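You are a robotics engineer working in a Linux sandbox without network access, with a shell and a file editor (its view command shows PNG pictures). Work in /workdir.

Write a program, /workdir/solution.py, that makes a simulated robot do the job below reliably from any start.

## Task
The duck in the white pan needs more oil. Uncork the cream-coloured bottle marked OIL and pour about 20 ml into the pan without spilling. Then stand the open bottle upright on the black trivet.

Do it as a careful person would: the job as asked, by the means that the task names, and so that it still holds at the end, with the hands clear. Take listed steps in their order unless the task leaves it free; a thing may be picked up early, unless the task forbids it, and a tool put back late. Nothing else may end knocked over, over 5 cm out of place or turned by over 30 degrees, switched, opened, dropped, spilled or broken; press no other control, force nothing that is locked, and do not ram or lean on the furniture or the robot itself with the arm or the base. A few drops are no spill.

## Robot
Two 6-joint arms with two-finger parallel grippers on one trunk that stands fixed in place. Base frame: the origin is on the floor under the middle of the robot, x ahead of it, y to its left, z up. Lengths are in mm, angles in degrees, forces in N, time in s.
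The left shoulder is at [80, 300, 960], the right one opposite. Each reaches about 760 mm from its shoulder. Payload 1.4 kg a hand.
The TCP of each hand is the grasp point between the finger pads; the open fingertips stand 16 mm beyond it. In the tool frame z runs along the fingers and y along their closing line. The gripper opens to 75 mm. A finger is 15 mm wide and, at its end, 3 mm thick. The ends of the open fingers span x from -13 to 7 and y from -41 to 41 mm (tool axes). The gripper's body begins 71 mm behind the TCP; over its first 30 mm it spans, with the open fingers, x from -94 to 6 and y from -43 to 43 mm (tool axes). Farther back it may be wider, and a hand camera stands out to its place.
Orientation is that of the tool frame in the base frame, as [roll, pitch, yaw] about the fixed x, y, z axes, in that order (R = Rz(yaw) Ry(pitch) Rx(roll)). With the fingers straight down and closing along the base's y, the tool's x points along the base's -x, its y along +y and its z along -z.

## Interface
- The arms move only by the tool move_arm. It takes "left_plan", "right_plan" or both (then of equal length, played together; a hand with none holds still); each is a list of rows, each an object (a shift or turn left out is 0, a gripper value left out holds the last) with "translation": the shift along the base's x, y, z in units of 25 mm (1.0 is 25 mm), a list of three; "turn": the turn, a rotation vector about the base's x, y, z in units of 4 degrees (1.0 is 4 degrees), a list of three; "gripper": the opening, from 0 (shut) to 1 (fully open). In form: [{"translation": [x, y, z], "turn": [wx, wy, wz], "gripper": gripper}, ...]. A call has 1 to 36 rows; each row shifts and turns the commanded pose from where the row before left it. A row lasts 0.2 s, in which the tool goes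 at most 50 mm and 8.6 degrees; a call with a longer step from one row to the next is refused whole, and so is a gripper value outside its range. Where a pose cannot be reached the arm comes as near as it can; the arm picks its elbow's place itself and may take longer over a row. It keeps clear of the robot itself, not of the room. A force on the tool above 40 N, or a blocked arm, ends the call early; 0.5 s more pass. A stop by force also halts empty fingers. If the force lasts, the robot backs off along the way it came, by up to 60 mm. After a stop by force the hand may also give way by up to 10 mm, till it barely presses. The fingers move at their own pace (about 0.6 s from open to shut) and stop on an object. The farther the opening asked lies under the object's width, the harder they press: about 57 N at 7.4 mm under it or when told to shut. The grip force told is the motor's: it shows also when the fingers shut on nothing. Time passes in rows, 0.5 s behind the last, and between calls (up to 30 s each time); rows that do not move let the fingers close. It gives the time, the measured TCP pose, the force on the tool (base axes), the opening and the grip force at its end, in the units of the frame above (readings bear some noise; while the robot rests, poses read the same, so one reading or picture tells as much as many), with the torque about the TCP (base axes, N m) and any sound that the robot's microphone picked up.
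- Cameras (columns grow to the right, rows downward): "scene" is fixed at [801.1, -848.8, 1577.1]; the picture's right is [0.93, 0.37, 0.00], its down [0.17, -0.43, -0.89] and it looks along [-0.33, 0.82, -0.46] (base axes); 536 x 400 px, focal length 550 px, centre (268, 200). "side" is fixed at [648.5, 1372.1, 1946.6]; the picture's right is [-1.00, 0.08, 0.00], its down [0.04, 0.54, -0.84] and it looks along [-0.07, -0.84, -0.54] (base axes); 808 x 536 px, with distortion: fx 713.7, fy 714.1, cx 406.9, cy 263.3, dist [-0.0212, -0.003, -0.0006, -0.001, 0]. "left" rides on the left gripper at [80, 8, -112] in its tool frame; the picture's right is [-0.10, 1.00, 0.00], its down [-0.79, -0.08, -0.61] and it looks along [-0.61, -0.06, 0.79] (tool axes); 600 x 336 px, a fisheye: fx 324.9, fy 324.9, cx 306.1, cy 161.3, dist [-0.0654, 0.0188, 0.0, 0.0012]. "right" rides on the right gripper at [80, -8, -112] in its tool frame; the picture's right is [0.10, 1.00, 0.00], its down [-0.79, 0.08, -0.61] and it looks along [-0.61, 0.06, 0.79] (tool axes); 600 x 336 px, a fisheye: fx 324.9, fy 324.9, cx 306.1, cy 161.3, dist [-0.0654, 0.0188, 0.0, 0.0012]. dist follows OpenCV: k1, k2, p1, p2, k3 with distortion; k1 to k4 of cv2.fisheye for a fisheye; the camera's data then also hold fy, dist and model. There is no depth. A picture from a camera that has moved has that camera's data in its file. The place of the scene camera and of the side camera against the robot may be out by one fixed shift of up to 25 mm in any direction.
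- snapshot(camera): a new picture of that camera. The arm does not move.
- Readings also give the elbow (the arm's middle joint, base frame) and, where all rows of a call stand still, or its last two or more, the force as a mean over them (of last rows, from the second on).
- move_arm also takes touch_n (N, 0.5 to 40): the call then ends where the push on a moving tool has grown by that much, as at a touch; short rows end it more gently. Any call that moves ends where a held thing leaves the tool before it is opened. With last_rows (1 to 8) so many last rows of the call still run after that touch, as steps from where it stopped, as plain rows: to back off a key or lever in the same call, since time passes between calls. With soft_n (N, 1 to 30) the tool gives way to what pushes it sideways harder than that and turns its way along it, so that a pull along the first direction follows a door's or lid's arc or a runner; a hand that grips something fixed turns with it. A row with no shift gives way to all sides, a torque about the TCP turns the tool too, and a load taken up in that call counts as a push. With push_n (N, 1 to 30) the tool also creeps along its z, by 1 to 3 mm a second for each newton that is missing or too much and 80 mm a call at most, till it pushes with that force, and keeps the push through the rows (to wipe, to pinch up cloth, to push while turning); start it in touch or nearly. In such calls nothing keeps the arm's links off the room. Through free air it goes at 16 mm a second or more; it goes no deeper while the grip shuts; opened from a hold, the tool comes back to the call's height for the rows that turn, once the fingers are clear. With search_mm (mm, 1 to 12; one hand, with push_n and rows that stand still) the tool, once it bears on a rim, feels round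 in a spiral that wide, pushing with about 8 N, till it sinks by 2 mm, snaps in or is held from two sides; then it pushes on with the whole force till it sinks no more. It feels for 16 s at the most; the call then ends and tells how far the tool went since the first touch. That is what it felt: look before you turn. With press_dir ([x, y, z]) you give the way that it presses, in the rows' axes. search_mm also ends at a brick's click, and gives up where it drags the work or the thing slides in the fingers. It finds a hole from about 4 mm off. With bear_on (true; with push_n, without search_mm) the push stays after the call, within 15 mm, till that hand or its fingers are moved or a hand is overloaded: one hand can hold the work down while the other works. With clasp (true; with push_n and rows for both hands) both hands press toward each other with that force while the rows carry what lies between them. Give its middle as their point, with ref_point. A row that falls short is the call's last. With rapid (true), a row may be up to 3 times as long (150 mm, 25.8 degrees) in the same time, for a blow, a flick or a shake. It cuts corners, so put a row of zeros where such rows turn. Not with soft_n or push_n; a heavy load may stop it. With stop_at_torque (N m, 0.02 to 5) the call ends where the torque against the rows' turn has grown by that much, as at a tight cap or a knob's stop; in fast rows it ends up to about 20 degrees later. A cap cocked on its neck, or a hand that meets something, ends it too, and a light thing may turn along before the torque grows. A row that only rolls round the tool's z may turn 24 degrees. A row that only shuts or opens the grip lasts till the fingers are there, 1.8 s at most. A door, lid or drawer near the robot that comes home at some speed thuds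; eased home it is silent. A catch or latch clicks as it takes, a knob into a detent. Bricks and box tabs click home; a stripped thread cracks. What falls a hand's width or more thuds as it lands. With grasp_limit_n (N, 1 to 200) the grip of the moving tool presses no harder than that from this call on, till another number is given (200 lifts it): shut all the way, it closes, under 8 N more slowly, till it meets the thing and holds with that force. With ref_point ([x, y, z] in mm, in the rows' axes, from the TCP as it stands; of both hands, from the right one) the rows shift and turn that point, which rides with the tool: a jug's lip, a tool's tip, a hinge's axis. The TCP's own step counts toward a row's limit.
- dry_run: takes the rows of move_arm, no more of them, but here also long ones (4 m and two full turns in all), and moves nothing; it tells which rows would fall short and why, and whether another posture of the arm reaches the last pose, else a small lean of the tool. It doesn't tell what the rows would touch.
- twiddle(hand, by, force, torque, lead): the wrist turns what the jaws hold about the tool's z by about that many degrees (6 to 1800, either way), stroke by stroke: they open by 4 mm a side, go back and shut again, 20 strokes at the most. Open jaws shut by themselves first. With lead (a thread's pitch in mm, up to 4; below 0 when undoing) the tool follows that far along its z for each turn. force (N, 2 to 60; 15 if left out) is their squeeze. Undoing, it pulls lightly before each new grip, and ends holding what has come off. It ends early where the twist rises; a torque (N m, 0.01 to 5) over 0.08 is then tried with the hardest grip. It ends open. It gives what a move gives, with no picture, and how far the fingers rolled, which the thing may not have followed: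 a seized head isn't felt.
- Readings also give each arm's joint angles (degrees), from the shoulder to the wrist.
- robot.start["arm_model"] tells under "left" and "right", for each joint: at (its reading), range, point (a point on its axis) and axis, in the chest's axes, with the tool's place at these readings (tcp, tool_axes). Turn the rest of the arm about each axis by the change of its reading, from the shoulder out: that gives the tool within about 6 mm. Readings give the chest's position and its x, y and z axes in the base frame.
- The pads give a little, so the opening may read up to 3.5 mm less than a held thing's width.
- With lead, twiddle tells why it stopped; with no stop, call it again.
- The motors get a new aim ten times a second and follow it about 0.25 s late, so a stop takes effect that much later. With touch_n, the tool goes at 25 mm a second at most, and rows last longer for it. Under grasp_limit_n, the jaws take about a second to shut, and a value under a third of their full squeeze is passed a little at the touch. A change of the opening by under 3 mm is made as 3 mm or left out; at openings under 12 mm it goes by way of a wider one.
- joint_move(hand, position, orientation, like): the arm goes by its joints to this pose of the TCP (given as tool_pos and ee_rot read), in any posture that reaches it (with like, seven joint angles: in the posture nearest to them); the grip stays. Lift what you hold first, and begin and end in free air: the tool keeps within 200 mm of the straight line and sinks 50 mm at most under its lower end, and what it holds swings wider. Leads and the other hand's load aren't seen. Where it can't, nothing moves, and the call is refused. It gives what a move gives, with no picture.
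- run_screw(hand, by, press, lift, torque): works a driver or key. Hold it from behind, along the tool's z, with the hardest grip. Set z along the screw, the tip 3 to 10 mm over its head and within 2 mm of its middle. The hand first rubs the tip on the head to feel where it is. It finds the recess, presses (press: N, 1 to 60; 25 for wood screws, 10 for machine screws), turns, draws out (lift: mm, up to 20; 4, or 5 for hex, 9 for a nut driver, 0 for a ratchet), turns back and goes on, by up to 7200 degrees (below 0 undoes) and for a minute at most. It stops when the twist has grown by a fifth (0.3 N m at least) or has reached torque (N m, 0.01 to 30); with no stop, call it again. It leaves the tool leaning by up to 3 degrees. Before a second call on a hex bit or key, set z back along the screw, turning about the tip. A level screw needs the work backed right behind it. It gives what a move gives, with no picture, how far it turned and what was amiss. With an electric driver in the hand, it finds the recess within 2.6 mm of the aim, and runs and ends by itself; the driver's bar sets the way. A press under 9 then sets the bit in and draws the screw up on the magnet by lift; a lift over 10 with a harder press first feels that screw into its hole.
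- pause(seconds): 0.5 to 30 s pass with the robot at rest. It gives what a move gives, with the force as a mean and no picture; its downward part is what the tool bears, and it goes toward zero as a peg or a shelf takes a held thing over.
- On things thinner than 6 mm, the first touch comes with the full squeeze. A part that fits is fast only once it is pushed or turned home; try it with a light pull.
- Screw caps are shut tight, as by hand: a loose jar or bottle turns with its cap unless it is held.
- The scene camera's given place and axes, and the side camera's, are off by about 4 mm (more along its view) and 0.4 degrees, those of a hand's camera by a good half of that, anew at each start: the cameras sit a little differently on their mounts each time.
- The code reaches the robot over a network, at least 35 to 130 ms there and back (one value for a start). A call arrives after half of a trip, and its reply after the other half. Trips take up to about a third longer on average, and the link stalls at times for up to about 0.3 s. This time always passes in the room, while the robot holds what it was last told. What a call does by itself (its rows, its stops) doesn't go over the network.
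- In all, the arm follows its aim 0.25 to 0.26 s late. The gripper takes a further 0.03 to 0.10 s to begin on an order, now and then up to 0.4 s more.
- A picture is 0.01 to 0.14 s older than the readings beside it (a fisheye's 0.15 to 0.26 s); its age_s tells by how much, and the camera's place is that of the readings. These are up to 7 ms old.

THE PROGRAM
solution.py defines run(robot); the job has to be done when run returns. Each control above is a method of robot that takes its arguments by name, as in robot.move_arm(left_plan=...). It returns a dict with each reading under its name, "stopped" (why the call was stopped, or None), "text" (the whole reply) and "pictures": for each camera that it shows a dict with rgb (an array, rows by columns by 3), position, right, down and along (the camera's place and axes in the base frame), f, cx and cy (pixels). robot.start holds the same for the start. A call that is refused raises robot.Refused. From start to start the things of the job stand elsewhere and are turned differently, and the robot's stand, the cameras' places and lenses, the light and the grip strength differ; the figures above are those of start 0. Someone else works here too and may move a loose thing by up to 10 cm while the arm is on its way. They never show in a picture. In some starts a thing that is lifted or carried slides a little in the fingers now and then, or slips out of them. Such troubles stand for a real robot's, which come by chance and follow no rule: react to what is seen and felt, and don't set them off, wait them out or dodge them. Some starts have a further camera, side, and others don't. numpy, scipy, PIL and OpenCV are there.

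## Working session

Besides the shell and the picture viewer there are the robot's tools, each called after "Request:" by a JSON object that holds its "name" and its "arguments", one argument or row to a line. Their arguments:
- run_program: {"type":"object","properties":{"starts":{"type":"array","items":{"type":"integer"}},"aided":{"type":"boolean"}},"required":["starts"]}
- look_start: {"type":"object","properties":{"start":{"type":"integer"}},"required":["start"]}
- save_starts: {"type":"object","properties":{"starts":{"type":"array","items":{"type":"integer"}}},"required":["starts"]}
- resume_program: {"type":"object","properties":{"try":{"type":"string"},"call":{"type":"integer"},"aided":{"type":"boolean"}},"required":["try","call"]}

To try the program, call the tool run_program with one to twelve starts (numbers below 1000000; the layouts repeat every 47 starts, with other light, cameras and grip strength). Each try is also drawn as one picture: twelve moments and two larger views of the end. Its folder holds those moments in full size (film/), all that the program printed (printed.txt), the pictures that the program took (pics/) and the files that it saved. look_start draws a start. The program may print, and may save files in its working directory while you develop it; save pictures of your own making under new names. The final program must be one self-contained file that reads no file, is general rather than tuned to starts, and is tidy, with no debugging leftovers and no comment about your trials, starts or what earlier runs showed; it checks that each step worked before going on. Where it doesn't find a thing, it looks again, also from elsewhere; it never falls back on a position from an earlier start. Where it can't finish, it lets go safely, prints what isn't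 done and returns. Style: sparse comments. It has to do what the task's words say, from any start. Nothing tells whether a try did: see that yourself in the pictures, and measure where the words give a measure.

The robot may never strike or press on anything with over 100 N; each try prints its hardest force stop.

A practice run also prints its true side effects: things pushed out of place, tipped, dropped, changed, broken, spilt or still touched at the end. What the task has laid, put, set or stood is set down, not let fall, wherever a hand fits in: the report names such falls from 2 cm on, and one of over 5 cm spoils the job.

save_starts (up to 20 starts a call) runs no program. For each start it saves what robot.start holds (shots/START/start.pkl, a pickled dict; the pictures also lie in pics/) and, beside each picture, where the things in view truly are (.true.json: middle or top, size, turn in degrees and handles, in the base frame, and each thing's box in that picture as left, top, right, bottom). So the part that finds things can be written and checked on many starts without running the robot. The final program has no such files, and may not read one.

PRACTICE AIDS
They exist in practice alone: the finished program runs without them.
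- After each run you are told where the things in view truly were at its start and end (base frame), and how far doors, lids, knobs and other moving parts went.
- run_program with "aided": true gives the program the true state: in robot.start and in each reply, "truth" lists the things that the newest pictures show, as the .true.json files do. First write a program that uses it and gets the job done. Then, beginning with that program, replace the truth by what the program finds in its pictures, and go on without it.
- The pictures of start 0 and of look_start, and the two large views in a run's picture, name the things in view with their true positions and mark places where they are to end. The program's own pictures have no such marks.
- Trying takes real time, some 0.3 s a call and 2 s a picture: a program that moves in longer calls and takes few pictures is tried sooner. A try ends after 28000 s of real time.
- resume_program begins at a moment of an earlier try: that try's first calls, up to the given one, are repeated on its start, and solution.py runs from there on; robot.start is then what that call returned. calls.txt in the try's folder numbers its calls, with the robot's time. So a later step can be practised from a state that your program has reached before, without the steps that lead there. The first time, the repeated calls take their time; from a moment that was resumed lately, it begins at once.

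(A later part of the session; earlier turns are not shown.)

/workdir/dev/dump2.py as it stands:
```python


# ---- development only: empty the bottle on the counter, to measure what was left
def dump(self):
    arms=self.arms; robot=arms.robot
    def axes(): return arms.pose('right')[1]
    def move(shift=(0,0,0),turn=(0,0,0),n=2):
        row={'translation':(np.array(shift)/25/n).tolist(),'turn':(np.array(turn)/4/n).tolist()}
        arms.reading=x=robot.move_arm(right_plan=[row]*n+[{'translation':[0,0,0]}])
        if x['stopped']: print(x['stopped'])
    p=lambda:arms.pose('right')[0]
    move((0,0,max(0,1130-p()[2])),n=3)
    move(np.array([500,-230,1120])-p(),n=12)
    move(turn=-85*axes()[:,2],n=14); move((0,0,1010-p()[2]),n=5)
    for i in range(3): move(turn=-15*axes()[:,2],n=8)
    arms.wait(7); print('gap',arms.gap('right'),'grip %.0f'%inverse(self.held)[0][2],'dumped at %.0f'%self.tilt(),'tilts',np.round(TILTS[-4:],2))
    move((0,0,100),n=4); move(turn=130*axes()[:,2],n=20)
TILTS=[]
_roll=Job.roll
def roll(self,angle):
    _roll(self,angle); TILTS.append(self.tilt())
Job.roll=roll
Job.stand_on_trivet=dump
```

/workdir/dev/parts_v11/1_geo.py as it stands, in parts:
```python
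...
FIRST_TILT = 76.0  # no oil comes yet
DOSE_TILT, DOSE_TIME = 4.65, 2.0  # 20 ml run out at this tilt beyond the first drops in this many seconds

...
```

Request:
{"name": "run_program", "arguments": {
  "starts": [1045,1046,1047,1048,1049,1050,1051,1052,1053,1054]
}}

```text
start 1045: the program ran to its end; ended at 154 s after 105 calls; force stops 0; side effects: spilled 104 ml or g; oil is still touched; something was spilt; picture: runs/107_start1045/film.png
truly, at the start (base frame, mm): oil bottle middle [402.0, -116.0, 976.0], turned -17.0 degrees; shallow casserole pan middle [770.0, -160.0, 934.0], turned -90.0 degrees; trivet top [435.0, 53.0, 918.0], turned 162.0 degrees; trivet middle [435.0, 53.0, 909.0], turned 162.0 degrees; cork stopper middle [402.0, -116.0, 1055.0], turned -17.0 degrees; steel mixing bowl middle [715.0, 350.0, 950.0], turned -90.0 degrees; top drawer unit drawer middle [640.0, 300.0, 777.0], slid to 0.0 (shut 0.0, open 635.0); right zone key middle [624.0, -300.0, 905.0], slid to -0.0 (shut 0.0, open 2.0)
truly, at the end (base frame, mm): oil bottle middle [498.0, -227.0, 1108.0], turned 6.0 degrees; shallow casserole pan middle [770.0, -160.0, 934.0], turned -90.0 degrees; trivet top [435.0, 53.0, 918.0], turned 162.0 degrees; middle zone key middle [624.0, -245.0, 905.0], slid to -0.0 (shut 0.0, open 2.0); left zone key middle [624.0, -190.0, 905.0], slid to -0.0 (shut 0.0, open 2.0); right zone key middle [624.0, -300.0, 905.0], slid to -0.0 (shut 0.0, open 2.0); duck piece middle [665.0, -186.0, 921.0], turned -90.0 degrees; plus key middle [624.0, -125.0, 905.0], slid to -0.0 (shut 0.0, open 2.0); duck piece middle [680.0, -240.0, 921.0], turned -90.0 degrees; cork stopper middle [459.0, 269.0, 913.0], turned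 175.0 degrees; duck piece middle [690.0, -204.0, 923.0], turned -90.0 degrees; duck piece middle [685.0, -157.0, 919.0], turned -90.0 degrees; duck piece middle [704.0, -258.0, 924.0], turned -90.0 degrees; minus key middle [624.0, -85.0, 905.0], slid to -0.0 (shut 0.0, open 2.0); trivet middle [435.0, 53.0, 909.0], turned 162.0 degrees; duck piece middle [704.0, -220.0, 920.0], turned -90.0 degrees
truly, parts that move: top drawer unit drawer slides from 0 (shut) to 635 (open) mm: 0 at the start, 0 to 0 on the way, 0 at the end; right zone key slides from 0 (shut) to 2 (open) mm: -0 at the start, -0 to -0 on the way, -0 at the end; left zone key slides from 0 (shut) to 2 (open) mm: -0 at the start, -0 to -0 on the way, -0 at the end; middle zone key slides from 0 (shut) to 2 (open) mm: -0 at the start, -0 to -0 on the way, -0 at the end; plus key slides from 0 (shut) to 2 (open) mm: -0 at the start, -0 to -0 on the way, -0 at the end; minus key slides from 0 (shut) to 2 (open) mm: -0 at the start, -0 to -0 on the way, -0 at the end; hob power key slides from 0 (shut) to 2 (open) mm: -0 at the start, -0 to -0 on the way, -0 at the end
gap 42.5 grip 86 dumped at 113 tilts []

start 1046: the program ran to its end; ended at 123 s after 80 calls; force stops 0; side effects: spilled 103 ml or g; oil is still touched; something was spilt; picture: runs/107_start1046/film.png
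truly, at the start (base frame, mm): oil bottle middle [441.0, -158.0, 976.0], turned -95.0 degrees; shallow casserole pan middle [770.0, -60.0, 934.0], turned -90.0 degrees; trivet top [456.0, 154.0, 918.0], turned 66.0 degrees; trivet middle [456.0, 154.0, 909.0], turned 66.0 degrees; cork stopper middle [441.0, -158.0, 1055.0], turned -95.0 degrees; top drawer unit drawer middle [640.0, 400.0, 777.0], slid to 0.0 (shut 0.0, open 635.0); slotted turner middle [758.0, 267.0, 916.0], turned -2.0 degrees; steel mixing bowl middle [715.0, 450.0, 950.0], turned -90.0 degrees
truly, at the end (base frame, mm): oil bottle middle [494.0, -219.0, 1102.0], turned -77.0 degrees; shallow casserole pan middle [770.0, -60.0, 934.0], turned -90.0 degrees; trivet top [456.0, 154.0, 918.0], turned 66.0 degrees; right zone key middle [624.0, -200.0, 905.0], slid to -0.0 (shut 0.0, open 2.0); middle zone key middle [624.0, -145.0, 905.0], slid to -0.0 (shut 0.0, open 2.0); trivet middle [456.0, 154.0, 909.0], turned 66.0 degrees; left zone key middle [624.0, -90.0, 905.0], slid to -0.0 (shut 0.0, open 2.0); duck piece middle [680.0, -140.0, 921.0], turned -90.0 degrees; duck piece middle [704.0, -158.0, 924.0], turned -90.0 degrees; duck piece middle [665.0, -86.0, 921.0], turned -90.0 degrees; cork stopper middle [498.0, 352.0, 912.0], turned 120.0 degrees; duck piece middle [690.0, -104.0, 923.0], turned -90.0 degrees; duck piece middle [720.0, -168.0, 921.0], turned -90.0 degrees; duck piece middle [704.0, -120.0, 920.0], turned -90.0 degrees; duck piece middle [728.0, -144.0, 922.0], turned -90.0 degrees; plus key middle [624.0, -25.0, 905.0], slid to -0.0 (shut 0.0, open 2.0)
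truly, parts that move: top drawer unit drawer slides from 0 (shut) to 635 (open) mm: 0 at the start, 0 to 0 on the way, 0 at the end; right zone key slides from 0 (shut) to 2 (open) mm: -0 at the start, -0 to -0 on the way, -0 at the end; middle zone key slides from 0 (shut) to 2 (open) mm: -0 at the start, -0 to -0 on the way, -0 at the end; left zone key slides from 0 (shut) to 2 (open) mm: -0 at the start, -0 to -0 on the way, -0 at the end; plus key slides from 0 (shut) to 2 (open) mm: -0 at the start, -0 to -0 on the way, -0 at the end; minus key slides from 0 (shut) to 2 (open) mm: -0 at the start, -0 to -0 on the way, -0 at the end; hob power key slides from 0 (shut) to 2 (open) mm: -0 at the start, -0 to -0 on the way, -0 at the end
gap 48.4 grip 90 dumped at 110 tilts []

start 1047: the program ran to its end; ended at 123 s after 88 calls; force stops 0; side effects: spilled 81 ml or g; oil is still touched; something was spilt; picture: runs/107_start1047/film.png
truly, at the start (base frame, mm): oil bottle middle [420.0, -153.0, 976.0], turned 134.0 degrees; shallow casserole pan middle [770.0, -160.0, 934.0], turned -90.0 degrees; trivet top [429.0, 84.0, 918.0], turned -65.0 degrees; trivet middle [429.0, 84.0, 909.0], turned -65.0 degrees; cork stopper middle [420.0, -153.0, 1055.0], turned 134.0 degrees; steel mixing bowl middle [715.0, 350.0, 950.0], turned -90.0 degrees; top drawer unit drawer middle [640.0, 300.0, 777.0], slid to 0.0 (shut 0.0, open 635.0); right zone key middle [624.0, -300.0, 905.0], slid to -0.0 (shut 0.0, open 2.0)
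truly, at the end (base frame, mm): oil bottle middle [508.0, -229.0, 1093.0], turned 89.0 degrees; shallow casserole pan middle [770.0, -160.0, 934.0], turned -90.0 degrees; trivet top [429.0, 84.0, 918.0], turned -65.0 degrees; middle zone key middle [624.0, -245.0, 905.0], slid to -0.0 (shut 0.0, open 2.0); left zone key middle [624.0, -190.0, 905.0], slid to -0.0 (shut 0.0, open 2.0); right zone key middle [624.0, -300.0, 905.0], slid to -0.0 (shut 0.0, open 2.0); duck piece middle [665.0, -186.0, 921.0], turned -90.0 degrees; duck piece middle [680.0, -240.0, 921.0], turned -90.0 degrees; plus key middle [624.0, -125.0, 905.0], slid to -0.0 (shut 0.0, open 2.0); duck piece middle [690.0, -204.0, 923.0], turned -90.0 degrees; duck piece middle [685.0, -157.0, 919.0], turned -90.0 degrees; duck piece middle [704.0, -258.0, 924.0], turned -90.0 degrees; minus key middle [624.0, -85.0, 905.0], slid to -0.0 (shut 0.0, open 2.0); duck piece middle [704.0, -220.0, 920.0], turned -90.0 degrees; cork stopper middle [442.0, 282.0, 913.0], turned -94.0 degrees; duck piece middle [668.0, -96.0, 924.0], turned -90.0 degrees
truly, parts that move: top drawer unit drawer slides from 0 (shut) to 635 (open) mm: 0 at the start, 0 to 0 on the way, 0 at the end; right zone key slides from 0 (shut) to 2 (open) mm: -0 at the start, -0 to -0 on the way, -0 at the end; left zone key slides from 0 (shut) to 2 (open) mm: -0 at the start, -0 to -0 on the way, -0 at the end; middle zone key slides from 0 (shut) to 2 (open) mm: -0 at the start, -0 to -0 on the way, -0 at the end; plus key slides from 0 (shut) to 2 (open) mm: -0 at the start, -0 to -0 on the way, -0 at the end; minus key slides from 0 (shut) to 2 (open) mm: -0 at the start, -0 to -0 on the way, -0 at the end; hob power key slides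 from 0 (shut) to 2 (open) mm: -0 at the start, -0 to -0 on the way, -0 at the end
gap 48.4 grip 87 dumped at 111 tilts []

start 1048: the program ran to its end; ended at 121 s after 79 calls; force stops 0; side effects: spilled 89 ml or g; oil is still touched; something was spilt; picture: runs/107_start1048/film.png
truly, at the start (base frame, mm): oil bottle middle [543.0, -238.0, 976.0], turned -144.0 degrees; shallow casserole pan middle [770.0, -160.0, 934.0], turned -90.0 degrees; trivet top [429.0, 104.0, 918.0], turned 174.0 degrees; trivet middle [429.0, 104.0, 909.0], turned 174.0 degrees; cork stopper middle [543.0, -238.0, 1055.0], turned -144.0 degrees; steel mixing bowl middle [715.0, 350.0, 950.0], turned -90.0 degrees; top drawer unit drawer middle [640.0, 300.0, 777.0], slid to 0.0 (shut 0.0, open 635.0); right zone key middle [624.0, -300.0, 905.0], slid to -0.0 (shut 0.0, open 2.0)
truly, at the end (base frame, mm): oil bottle middle [507.0, -229.0, 1096.0], turned -177.0 degrees; shallow casserole pan middle [770.0, -160.0, 934.0], turned -90.0 degrees; trivet top [429.0, 104.0, 918.0], turned 174.0 degrees; middle zone key middle [624.0, -245.0, 905.0], slid to -0.0 (shut 0.0, open 2.0); left zone key middle [624.0, -190.0, 905.0], slid to -0.0 (shut 0.0, open 2.0); right zone key middle [624.0, -300.0, 905.0], slid to -0.0 (shut 0.0, open 2.0); duck piece middle [665.0, -186.0, 921.0], turned -90.0 degrees; duck piece middle [680.0, -240.0, 921.0], turned -90.0 degrees; plus key middle [624.0, -125.0, 905.0], slid to -0.0 (shut 0.0, open 2.0); duck piece middle [690.0, -204.0, 923.0], turned -90.0 degrees; duck piece middle [685.0, -157.0, 919.0], turned -90.0 degrees; duck piece middle [704.0, -258.0, 924.0], turned -90.0 degrees; minus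 key middle [624.0, -85.0, 905.0], slid to -0.0 (shut 0.0, open 2.0); duck piece middle [704.0, -220.0, 920.0], turned -90.0 degrees; duck piece middle [668.0, -96.0, 924.0], turned -90.0 degrees; duck piece middle [709.0, -173.0, 918.0], turned -90.0 degrees
truly, parts that move: top drawer unit drawer slides from 0 (shut) to 635 (open) mm: 0 at the start, 0 to 0 on the way, 0 at the end; right zone key slides from 0 (shut) to 2 (open) mm: -0 at the start, -0 to -0 on the way, -0 at the end; middle zone key slides from 0 (shut) to 2 (open) mm: -0 at the start, -0 to -0 on the way, -0 at the end; left zone key slides from 0 (shut) to 2 (open) mm: -0 at the start, -0 to -0 on the way, -0 at the end; plus key slides from 0 (shut) to 2 (open) mm: -0 at the start, -0 to -0 on the way, -0 at the end; minus key slides from 0 (shut) to 2 (open) mm: -0 at the start, -0 to -0 on the way, -0 at the end; hob power key slides from 0 (shut) to 2 (open) mm: -0 at the start, -0 to -0 on the way, -0 at the end
gap 42.6 grip 83 dumped at 113 tilts []

start 1049: the program ran to its end; ended at 110 s after 75 calls; force stops 0; side effects: spilled 85 ml or g; oil is still touched; something was spilt; picture: runs/107_start1049/film.png
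truly, at the start (base frame, mm): oil bottle middle [439.0, -269.0, 976.0], turned 136.0 degrees; shallow casserole pan middle [820.0, -210.0, 934.0], turned -90.0 degrees; trivet top [453.0, -52.0, 918.0], turned -6.0 degrees; cork stopper middle [439.0, -269.0, 1055.0], turned 136.0 degrees; trivet middle [453.0, -52.0, 909.0], turned -6.0 degrees; right zone key middle [674.0, -350.0, 905.0], slid to -0.0 (shut 0.0, open 2.0); middle zone key middle [674.0, -295.0, 905.0], slid to -0.0 (shut 0.0, open 2.0); top drawer unit drawer middle [690.0, 250.0, 777.0], slid to 0.0 (shut 0.0, open 635.0); left zone key middle [674.0, -240.0, 905.0], slid to -0.0 (shut 0.0, open 2.0); top pan drawer unit pan drawer middle [689.0, -450.0, 776.0], slid to 0.0 (shut 0.0, open 635.0); plus key middle [674.0, -175.0, 905.0], slid to -0.0 (shut 0.0, open 2.0); duck piece middle [715.0, -236.0, 921.0], turned -90.0 degrees; duck piece middle [730.0, -290.0, 921.0], turned -90.0 degrees; minus key middle [674.0, -135.0, 905.0], slid to -0.0 (shut 0.0, open 2.0)
truly, at the end (base frame, mm): oil bottle middle [507.0, -231.0, 1085.0], turned 87.0 degrees; shallow casserole pan middle [820.0, -210.0, 934.0], turned -90.0 degrees; trivet top [453.0, -52.0, 918.0], turned -5.0 degrees; left zone key middle [674.0, -240.0, 905.0], slid to -0.0 (shut 0.0, open 2.0); trivet middle [453.0, -52.0, 909.0], turned -5.0 degrees; cork stopper middle [469.0, 133.0, 911.0], turned -108.0 degrees; plus key middle [674.0, -175.0, 905.0], slid to -0.0 (shut 0.0, open 2.0); middle zone key middle [674.0, -295.0, 905.0], slid to -0.0 (shut 0.0, open 2.0); minus key middle [674.0, -135.0, 905.0], slid to -0.0 (shut 0.0, open 2.0); duck piece middle [715.0, -236.0, 921.0], turned -90.0 degrees; right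 zone key middle [674.0, -350.0, 905.0], slid to -0.0 (shut 0.0, open 2.0); duck piece middle [718.0, -146.0, 924.0], turned -90.0 degrees; duck piece middle [735.0, -207.0, 919.0], turned -90.0 degrees; duck piece middle [730.0, -290.0, 921.0], turned -90.0 degrees; hob power key middle [674.0, -90.0, 905.0], slid to -0.0 (shut 0.0, open 2.0); duck piece middle [740.0, -254.0, 923.0], turned -90.0 degrees
truly, parts that move: right zone key slides from 0 (shut) to 2 (open) mm: -0 at the start, -0 to -0 on the way, -0 at the end; middle zone key slides from 0 (shut) to 2 (open) mm: -0 at the start, -0 to -0 on the way, -0 at the end; top drawer unit drawer slides from 0 (shut) to 635 (open) mm: 0 at the start, 0 to 0 on the way, 0 at the end; left zone key slides from 0 (shut) to 2 (open) mm: -0 at the start, -0 to -0 on the way, -0 at the end; top pan drawer unit pan drawer slides from 0 (shut) to 635 (open) mm: 0 at the start, 0 to 0 on the way, 0 at the end; plus key slides from 0 (shut) to 2 (open) mm: -0 at the start, -0 to -0 on the way, -0 at the end; minus key slides from 0 (shut) to 2 (open) mm: -0 at the start, -0 to -0 on the way, -0 at the end; hob power key slides from 0 (shut) to 2 (open) mm: -0 at the start, -0 to -0 on the way, -0 at the end
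gap 48.6 grip 83 dumped at 114 tilts []

start 1050: the program ran to its end; ended at 124 s after 84 calls; force stops 0; side effects: spilled 91 ml or g; oil is still touched; something was spilt; picture: runs/107_start1050/film.png
truly, at the start (base frame, mm): oil bottle middle [502.0, -92.0, 976.0], turned 103.0 degrees; shallow casserole pan middle [770.0, -60.0, 934.0], turned -90.0 degrees; trivet top [438.0, 88.0, 918.0], turned -78.0 degrees; trivet middle [438.0, 88.0, 909.0], turned -78.0 degrees; hob power key middle [624.0, 60.0, 905.0], slid to -0.0 (shut 0.0, open 2.0); top drawer unit drawer middle [640.0, 400.0, 777.0], slid to 0.0 (shut 0.0, open 635.0); slotted turner middle [758.0, 267.0, 916.0], turned -2.0 degrees; cork stopper middle [502.0, -92.0, 1055.0], turned 103.0 degrees; steel mixing bowl middle [715.0, 450.0, 950.0], turned -90.0 degrees; minus key middle [624.0, 15.0, 905.0], slid to -0.0 (shut 0.0, open 2.0)
truly, at the end (base frame, mm): oil bottle middle [499.0, -222.0, 1105.0], turned 102.0 degrees; shallow casserole pan middle [770.0, -60.0, 934.0], turned -90.0 degrees; trivet top [438.0, 88.0, 918.0], turned -78.0 degrees; right zone key middle [624.0, -200.0, 905.0], slid to -0.0 (shut 0.0, open 2.0); middle zone key middle [624.0, -145.0, 905.0], slid to -0.0 (shut 0.0, open 2.0); cork stopper middle [451.0, 281.0, 913.0], turned -92.0 degrees; left zone key middle [624.0, -90.0, 905.0], slid to -0.0 (shut 0.0, open 2.0); duck piece middle [680.0, -140.0, 921.0], turned -90.0 degrees; trivet middle [438.0, 88.0, 909.0], turned -78.0 degrees; duck piece middle [704.0, -158.0, 924.0], turned -90.0 degrees; duck piece middle [665.0, -86.0, 921.0], turned -90.0 degrees; duck piece middle [690.0, -104.0, 923.0], turned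 -90.0 degrees; duck piece middle [720.0, -168.0, 921.0], turned -90.0 degrees; duck piece middle [704.0, -120.0, 920.0], turned -90.0 degrees; duck piece middle [728.0, -144.0, 922.0], turned -90.0 degrees; plus key middle [624.0, -25.0, 905.0], slid to -0.0 (shut 0.0, open 2.0)
truly, parts that move: hob power key slides from 0 (shut) to 2 (open) mm: -0 at the start, -0 to -0 on the way, -0 at the end; top drawer unit drawer slides from 0 (shut) to 635 (open) mm: 0 at the start, 0 to 0 on the way, 0 at the end; minus key slides from 0 (shut) to 2 (open) mm: -0 at the start, -0 to -0 on the way, -0 at the end; right zone key slides from 0 (shut) to 2 (open) mm: -0 at the start, -0 to -0 on the way, -0 at the end; middle zone key slides from 0 (shut) to 2 (open) mm: -0 at the start, -0 to -0 on the way, -0 at the end; left zone key slides from 0 (shut) to 2 (open) mm: -0 at the start, -0 to -0 on the way, -0 at the end; plus key slides from 0 (shut) to 2 (open) mm: -0 at the start, -0 to -0 on the way, -0 at the end
gap 48.5 grip 84 dumped at 112 tilts []

start 1051: the program ran to its end; ended at 128 s after 77 calls; force stops 0; side effects: spilled 94 ml or g; oil is still touched; something was spilt; picture: runs/107_start1051/film.png
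truly, at the start (base frame, mm): oil bottle middle [417.0, -194.0, 976.0], turned -1.0 degrees; shallow casserole pan middle [770.0, -160.0, 934.0], turned -90.0 degrees; trivet top [423.0, 123.0, 918.0], turned -148.0 degrees; trivet middle [423.0, 123.0, 909.0], turned -148.0 degrees; cork stopper middle [417.0, -194.0, 1055.0], turned -1.0 degrees; steel mixing bowl middle [715.0, 350.0, 950.0], turned -90.0 degrees; top drawer unit drawer middle [640.0, 300.0, 777.0], slid to 0.0 (shut 0.0, open 635.0); right zone key middle [624.0, -300.0, 905.0], slid to -0.0 (shut 0.0, open 2.0)
truly, at the end (base frame, mm): oil bottle middle [497.0, -225.0, 1117.0], turned 6.0 degrees; shallow casserole pan middle [770.0, -160.0, 934.0], turned -90.0 degrees; trivet top [423.0, 123.0, 918.0], turned -148.0 degrees; middle zone key middle [624.0, -245.0, 905.0], slid to -0.0 (shut 0.0, open 2.0); left zone key middle [624.0, -190.0, 905.0], slid to -0.0 (shut 0.0, open 2.0); right zone key middle [624.0, -300.0, 905.0], slid to -0.0 (shut 0.0, open 2.0); duck piece middle [665.0, -186.0, 921.0], turned -90.0 degrees; plus key middle [624.0, -125.0, 905.0], slid to -0.0 (shut 0.0, open 2.0); duck piece middle [680.0, -240.0, 921.0], turned -90.0 degrees; duck piece middle [690.0, -204.0, 923.0], turned -90.0 degrees; duck piece middle [685.0, -157.0, 919.0], turned -90.0 degrees; cork stopper middle [433.0, 326.0, 913.0], turned -176.0 degrees; trivet middle [423.0, 123.0, 909.0], turned -148.0 degrees; duck piece middle [704.0, -258.0, 924.0], turned -90.0 degrees; minus key middle [624.0, -85.0, 905.0], slid to -0.0 (shut 0.0, open 2.0); duck piece middle [704.0, -220.0, 920.0], turned -90.0 degrees
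truly, parts that move: top drawer unit drawer slides from 0 (shut) to 635 (open) mm: 0 at the start, 0 to 0 on the way, 0 at the end; right zone key slides from 0 (shut) to 2 (open) mm: -0 at the start, -0 to -0 on the way, -0 at the end; left zone key slides from 0 (shut) to 2 (open) mm: -0 at the start, -0 to -0 on the way, -0 at the end; middle zone key slides from 0 (shut) to 2 (open) mm: -0 at the start, -0 to -0 on the way, -0 at the end; plus key slides from 0 (shut) to 2 (open) mm: -0 at the start, -0 to -0 on the way, -0 at the end; minus key slides from 0 (shut) to 2 (open) mm: -0 at the start, -0 to -0 on the way, -0 at the end; hob power key slides from 0 (shut) to 2 (open) mm: -0 at the start, -0 to -0 on the way, -0 at the end
gap 42.6 grip 85 dumped at 111 tilts []

start 1052: the program ran to its end; ended at 113 s after 72 calls; force stops 0; side effects: spilled 75 ml or g; oil is still touched; something was spilt; picture: runs/107_start1052/film.png
truly, at the start (base frame, mm): oil bottle middle [389.0, -152.0, 976.0], turned -60.0 degrees; shallow casserole pan middle [770.0, -60.0, 934.0], turned -90.0 degrees; trivet top [436.0, 58.0, 918.0], turned -11.0 degrees; trivet middle [436.0, 58.0, 909.0], turned -11.0 degrees; cork stopper middle [389.0, -152.0, 1055.0], turned -60.0 degrees; hob power key middle [624.0, 60.0, 905.0], slid to -0.0 (shut 0.0, open 2.0); top drawer unit drawer middle [640.0, 400.0, 777.0], slid to 0.0 (shut 0.0, open 635.0); slotted turner middle [758.0, 267.0, 916.0], turned -2.0 degrees; steel mixing bowl middle [715.0, 450.0, 950.0], turned -90.0 degrees; minus key middle [624.0, 15.0, 905.0], slid to -0.0 (shut 0.0, open 2.0)
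truly, at the end (base frame, mm): oil bottle middle [502.0, -222.0, 1107.0], turned -79.0 degrees; shallow casserole pan middle [770.0, -60.0, 934.0], turned -90.0 degrees; trivet top [436.0, 58.0, 918.0], turned -11.0 degrees; right zone key middle [624.0, -200.0, 905.0], slid to -0.0 (shut 0.0, open 2.0); middle zone key middle [624.0, -145.0, 905.0], slid to -0.0 (shut 0.0, open 2.0); duck piece middle [680.0, -140.0, 921.0], turned -90.0 degrees; left zone key middle [624.0, -90.0, 905.0], slid to -0.0 (shut 0.0, open 2.0); cork stopper middle [453.0, 268.0, 913.0], turned 85.0 degrees; duck piece middle [704.0, -158.0, 924.0], turned -90.0 degrees; duck piece middle [665.0, -86.0, 921.0], turned -90.0 degrees; trivet middle [436.0, 58.0, 909.0], turned -11.0 degrees; duck piece middle [690.0, -104.0, 923.0], turned -90.0 degrees; duck piece middle [720.0, -168.0, 921.0], turned -90.0 degrees; duck piece middle [704.0, -120.0, 920.0], turned -90.0 degrees; duck piece middle [728.0, -144.0, 922.0], turned -90.0 degrees; plus key middle [624.0, -25.0, 905.0], slid to -0.0 (shut 0.0, open 2.0)
truly, parts that move: hob power key slides from 0 (shut) to 2 (open) mm: -0 at the start, -0 to -0 on the way, -0 at the end; top drawer unit drawer slides from 0 (shut) to 635 (open) mm: 0 at the start, 0 to 0 on the way, 0 at the end; minus key slides from 0 (shut) to 2 (open) mm: -0 at the start, -0 to -0 on the way, -0 at the end; right zone key slides from 0 (shut) to 2 (open) mm: -0 at the start, -0 to -0 on the way, -0 at the end; middle zone key slides from 0 (shut) to 2 (open) mm: -0 at the start, -0 to -0 on the way, -0 at the end; left zone key slides from 0 (shut) to 2 (open) mm: -0 at the start, -0 to -0 on the way, -0 at the end; plus key slides from 0 (shut) to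 2 (open) mm: -0 at the start, -0 to -0 on the way, -0 at the end
gap 48.5 grip 81 dumped at 112 tilts []

start 1053: the program ran to its end; ended at 120 s after 78 calls; force stops 0; side effects: spilled 89 ml or g; oil is still touched; something was spilt; picture: runs/107_start1053/film.png
truly, at the start (base frame, mm): oil bottle middle [534.0, -78.0, 976.0], turned 120.0 degrees; shallow casserole pan middle [770.0, -10.0, 934.0], turned -90.0 degrees; trivet top [422.0, 168.0, 918.0], turned 48.0 degrees; trivet middle [422.0, 168.0, 909.0], turned 48.0 degrees; hob power key middle [624.0, 110.0, 905.0], slid to -0.0 (shut 0.0, open 2.0); minus key middle [624.0, 65.0, 905.0], slid to -0.0 (shut 0.0, open 2.0); slotted turner middle [758.0, 317.0, 916.0], turned -2.0 degrees; plus key middle [624.0, 25.0, 905.0], slid to -0.0 (shut 0.0, open 2.0); cork stopper middle [534.0, -78.0, 1055.0], turned 120.0 degrees; top drawer unit drawer middle [640.0, 450.0, 777.0], slid to 0.0 (shut 0.0, open 635.0)
truly, at the end (base frame, mm): oil bottle middle [503.0, -218.0, 1097.0], turned 103.0 degrees; shallow casserole pan middle [770.0, -10.0, 934.0], turned -90.0 degrees; trivet top [422.0, 168.0, 918.0], turned 48.0 degrees; right zone key middle [624.0, -150.0, 905.0], slid to -0.0 (shut 0.0, open 2.0); trivet middle [422.0, 168.0, 909.0], turned 48.0 degrees; middle zone key middle [624.0, -95.0, 905.0], slid to -0.0 (shut 0.0, open 2.0); cork stopper middle [451.0, 384.0, 913.0], turned -74.0 degrees; duck piece middle [680.0, -90.0, 921.0], turned -90.0 degrees; duck piece middle [704.0, -108.0, 924.0], turned -90.0 degrees; left zone key middle [624.0, -40.0, 905.0], slid to -0.0 (shut 0.0, open 2.0); duck piece middle [720.0, -118.0, 921.0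], turned -90.0 degrees; duck piece middle [665.0, -36.0, 921.0], turned -90.0 degrees; duck piece middle [690.0, -54.0, 923.0], turned -90.0 degrees; duck piece middle [704.0, -70.0, 920.0], turned -90.0 degrees; spoon rest middle [743.0, -225.0, 915.0], turned -89.0 degrees; duck piece middle [728.0, -94.0, 922.0], turned -90.0 degrees
truly, parts that move: hob power key slides from 0 (shut) to 2 (open) mm: -0 at the start, -0 to -0 on the way, -0 at the end; minus key slides from 0 (shut) to 2 (open) mm: -0 at the start, -0 to -0 on the way, -0 at the end; plus key slides from 0 (shut) to 2 (open) mm: -0 at the start, -0 to -0 on the way, -0 at the end; top drawer unit drawer slides from 0 (shut) to 635 (open) mm: 0 at the start, 0 to 0 on the way, 0 at the end; right zone key slides from 0 (shut) to 2 (open) mm: -0 at the start, -0 to -0 on the way, -0 at the end; middle zone key slides from 0 (shut) to 2 (open) mm: -0 at the start, -0 to -0 on the way, -0 at the end; left zone key slides from 0 (shut) to 2 (open) mm: -0 at the start, -0 to -0 on the way, -0 at the end; top pan drawer unit pan drawer slides from 0 (shut) to 635 (open) mm: 0 at the start, 0 to 0 on the way, 0 at the end
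gap 48.5 grip 88 dumped at 108 tilts []

start 1054: the program ran to its end; ended at 133 s after 84 calls; force stops 0; side effects: spilled 75 ml or g; oil is still touched; something was spilt; picture: runs/107_start1054/film.png
truly, at the start (base frame, mm): oil bottle middle [399.0, -190.0, 976.0], turned -111.0 degrees; shallow casserole pan middle [770.0, -160.0, 934.0], turned -90.0 degrees; trivet top [448.0, 140.0, 918.0], turned -170.0 degrees; trivet middle [448.0, 140.0, 909.0], turned -170.0 degrees; cork stopper middle [399.0, -190.0, 1055.0], turned -111.0 degrees; top drawer unit drawer middle [640.0, 300.0, 777.0], slid to 0.0 (shut 0.0, open 635.0); steel mixing bowl middle [715.0, 350.0, 950.0], turned -90.0 degrees; right zone key middle [624.0, -300.0, 905.0], slid to -0.0 (shut 0.0, open 2.0)
truly, at the end (base frame, mm): oil bottle middle [494.0, -224.0, 1114.0], turned -86.0 degrees; shallow casserole pan middle [770.0, -160.0, 934.0], turned -90.0 degrees; trivet top [448.0, 140.0, 918.0], turned -170.0 degrees; middle zone key middle [624.0, -245.0, 905.0], slid to -0.0 (shut 0.0, open 2.0); left zone key middle [624.0, -190.0, 905.0], slid to -0.0 (shut 0.0, open 2.0); right zone key middle [624.0, -300.0, 905.0], slid to -0.0 (shut 0.0, open 2.0); duck piece middle [665.0, -186.0, 921.0], turned -90.0 degrees; plus key middle [624.0, -125.0, 905.0], slid to -0.0 (shut 0.0, open 2.0); duck piece middle [680.0, -240.0, 921.0], turned -90.0 degrees; duck piece middle [690.0, -204.0, 923.0], turned -90.0 degrees; duck piece middle [685.0, -157.0, 919.0], turned -90.0 degrees; minus key middle [624.0, -85.0, 905.0], slid to -0.0 (shut 0.0, open 2.0); duck piece middle [704.0, -258.0, 924.0], turned -90.0 degrees; cork stopper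 middle [444.0, 344.0, 913.0], turned 94.0 degrees; duck piece middle [704.0, -220.0, 920.0], turned -90.0 degrees; trivet middle [448.0, 140.0, 909.0], turned -170.0 degrees
truly, parts that move: top drawer unit drawer slides from 0 (shut) to 635 (open) mm: 0 at the start, 0 to 0 on the way, 0 at the end; right zone key slides from 0 (shut) to 2 (open) mm: -0 at the start, -0 to -0 on the way, -0 at the end; middle zone key slides from 0 (shut) to 2 (open) mm: -0 at the start, -0 to -0 on the way, -0 at the end; left zone key slides from 0 (shut) to 2 (open) mm: -0 at the start, -0 to -0 on the way, -0 at the end; plus key slides from 0 (shut) to 2 (open) mm: -0 at the start, -0 to -0 on the way, -0 at the end; minus key slides from 0 (shut) to 2 (open) mm: -0 at the start, -0 to -0 on the way, -0 at the end; hob power key slides from 0 (shut) to 2 (open) mm: -0 at the start, -0 to -0 on the way, -0 at the end
gap 48.3 grip 83 dumped at 111 tilts []
```

```bash
cd /workdir; cat >> dev/doses.txt <<'EOF'
run107 totals: 1045 104, 1046 103, 1047 81, 1048 89, 1049 85, 1050 91, 1051 94, 1052 75, 1053 89, 1054 75
doses with DOSE_TILT 4.65 (run105): 22 20 17 19 15 18 21 19 19 17
run108: DOSE_TILT 4.85
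EOF
sed -i 's/^DOSE_TILT, DOSE_TIME = 4.65, 2.0/DOSE_TILT, DOSE_TIME = 4.85, 2.0/' parts/1_geo.py; grep -n "^DOSE_TILT" parts/1_geo.py; ./build.sh dev/dump2.py
```

```text
30:DOSE_TILT, DOSE_TIME = 4.85, 2.0  # 20 ml run out at this tilt beyond the first drops in this many seconds
```

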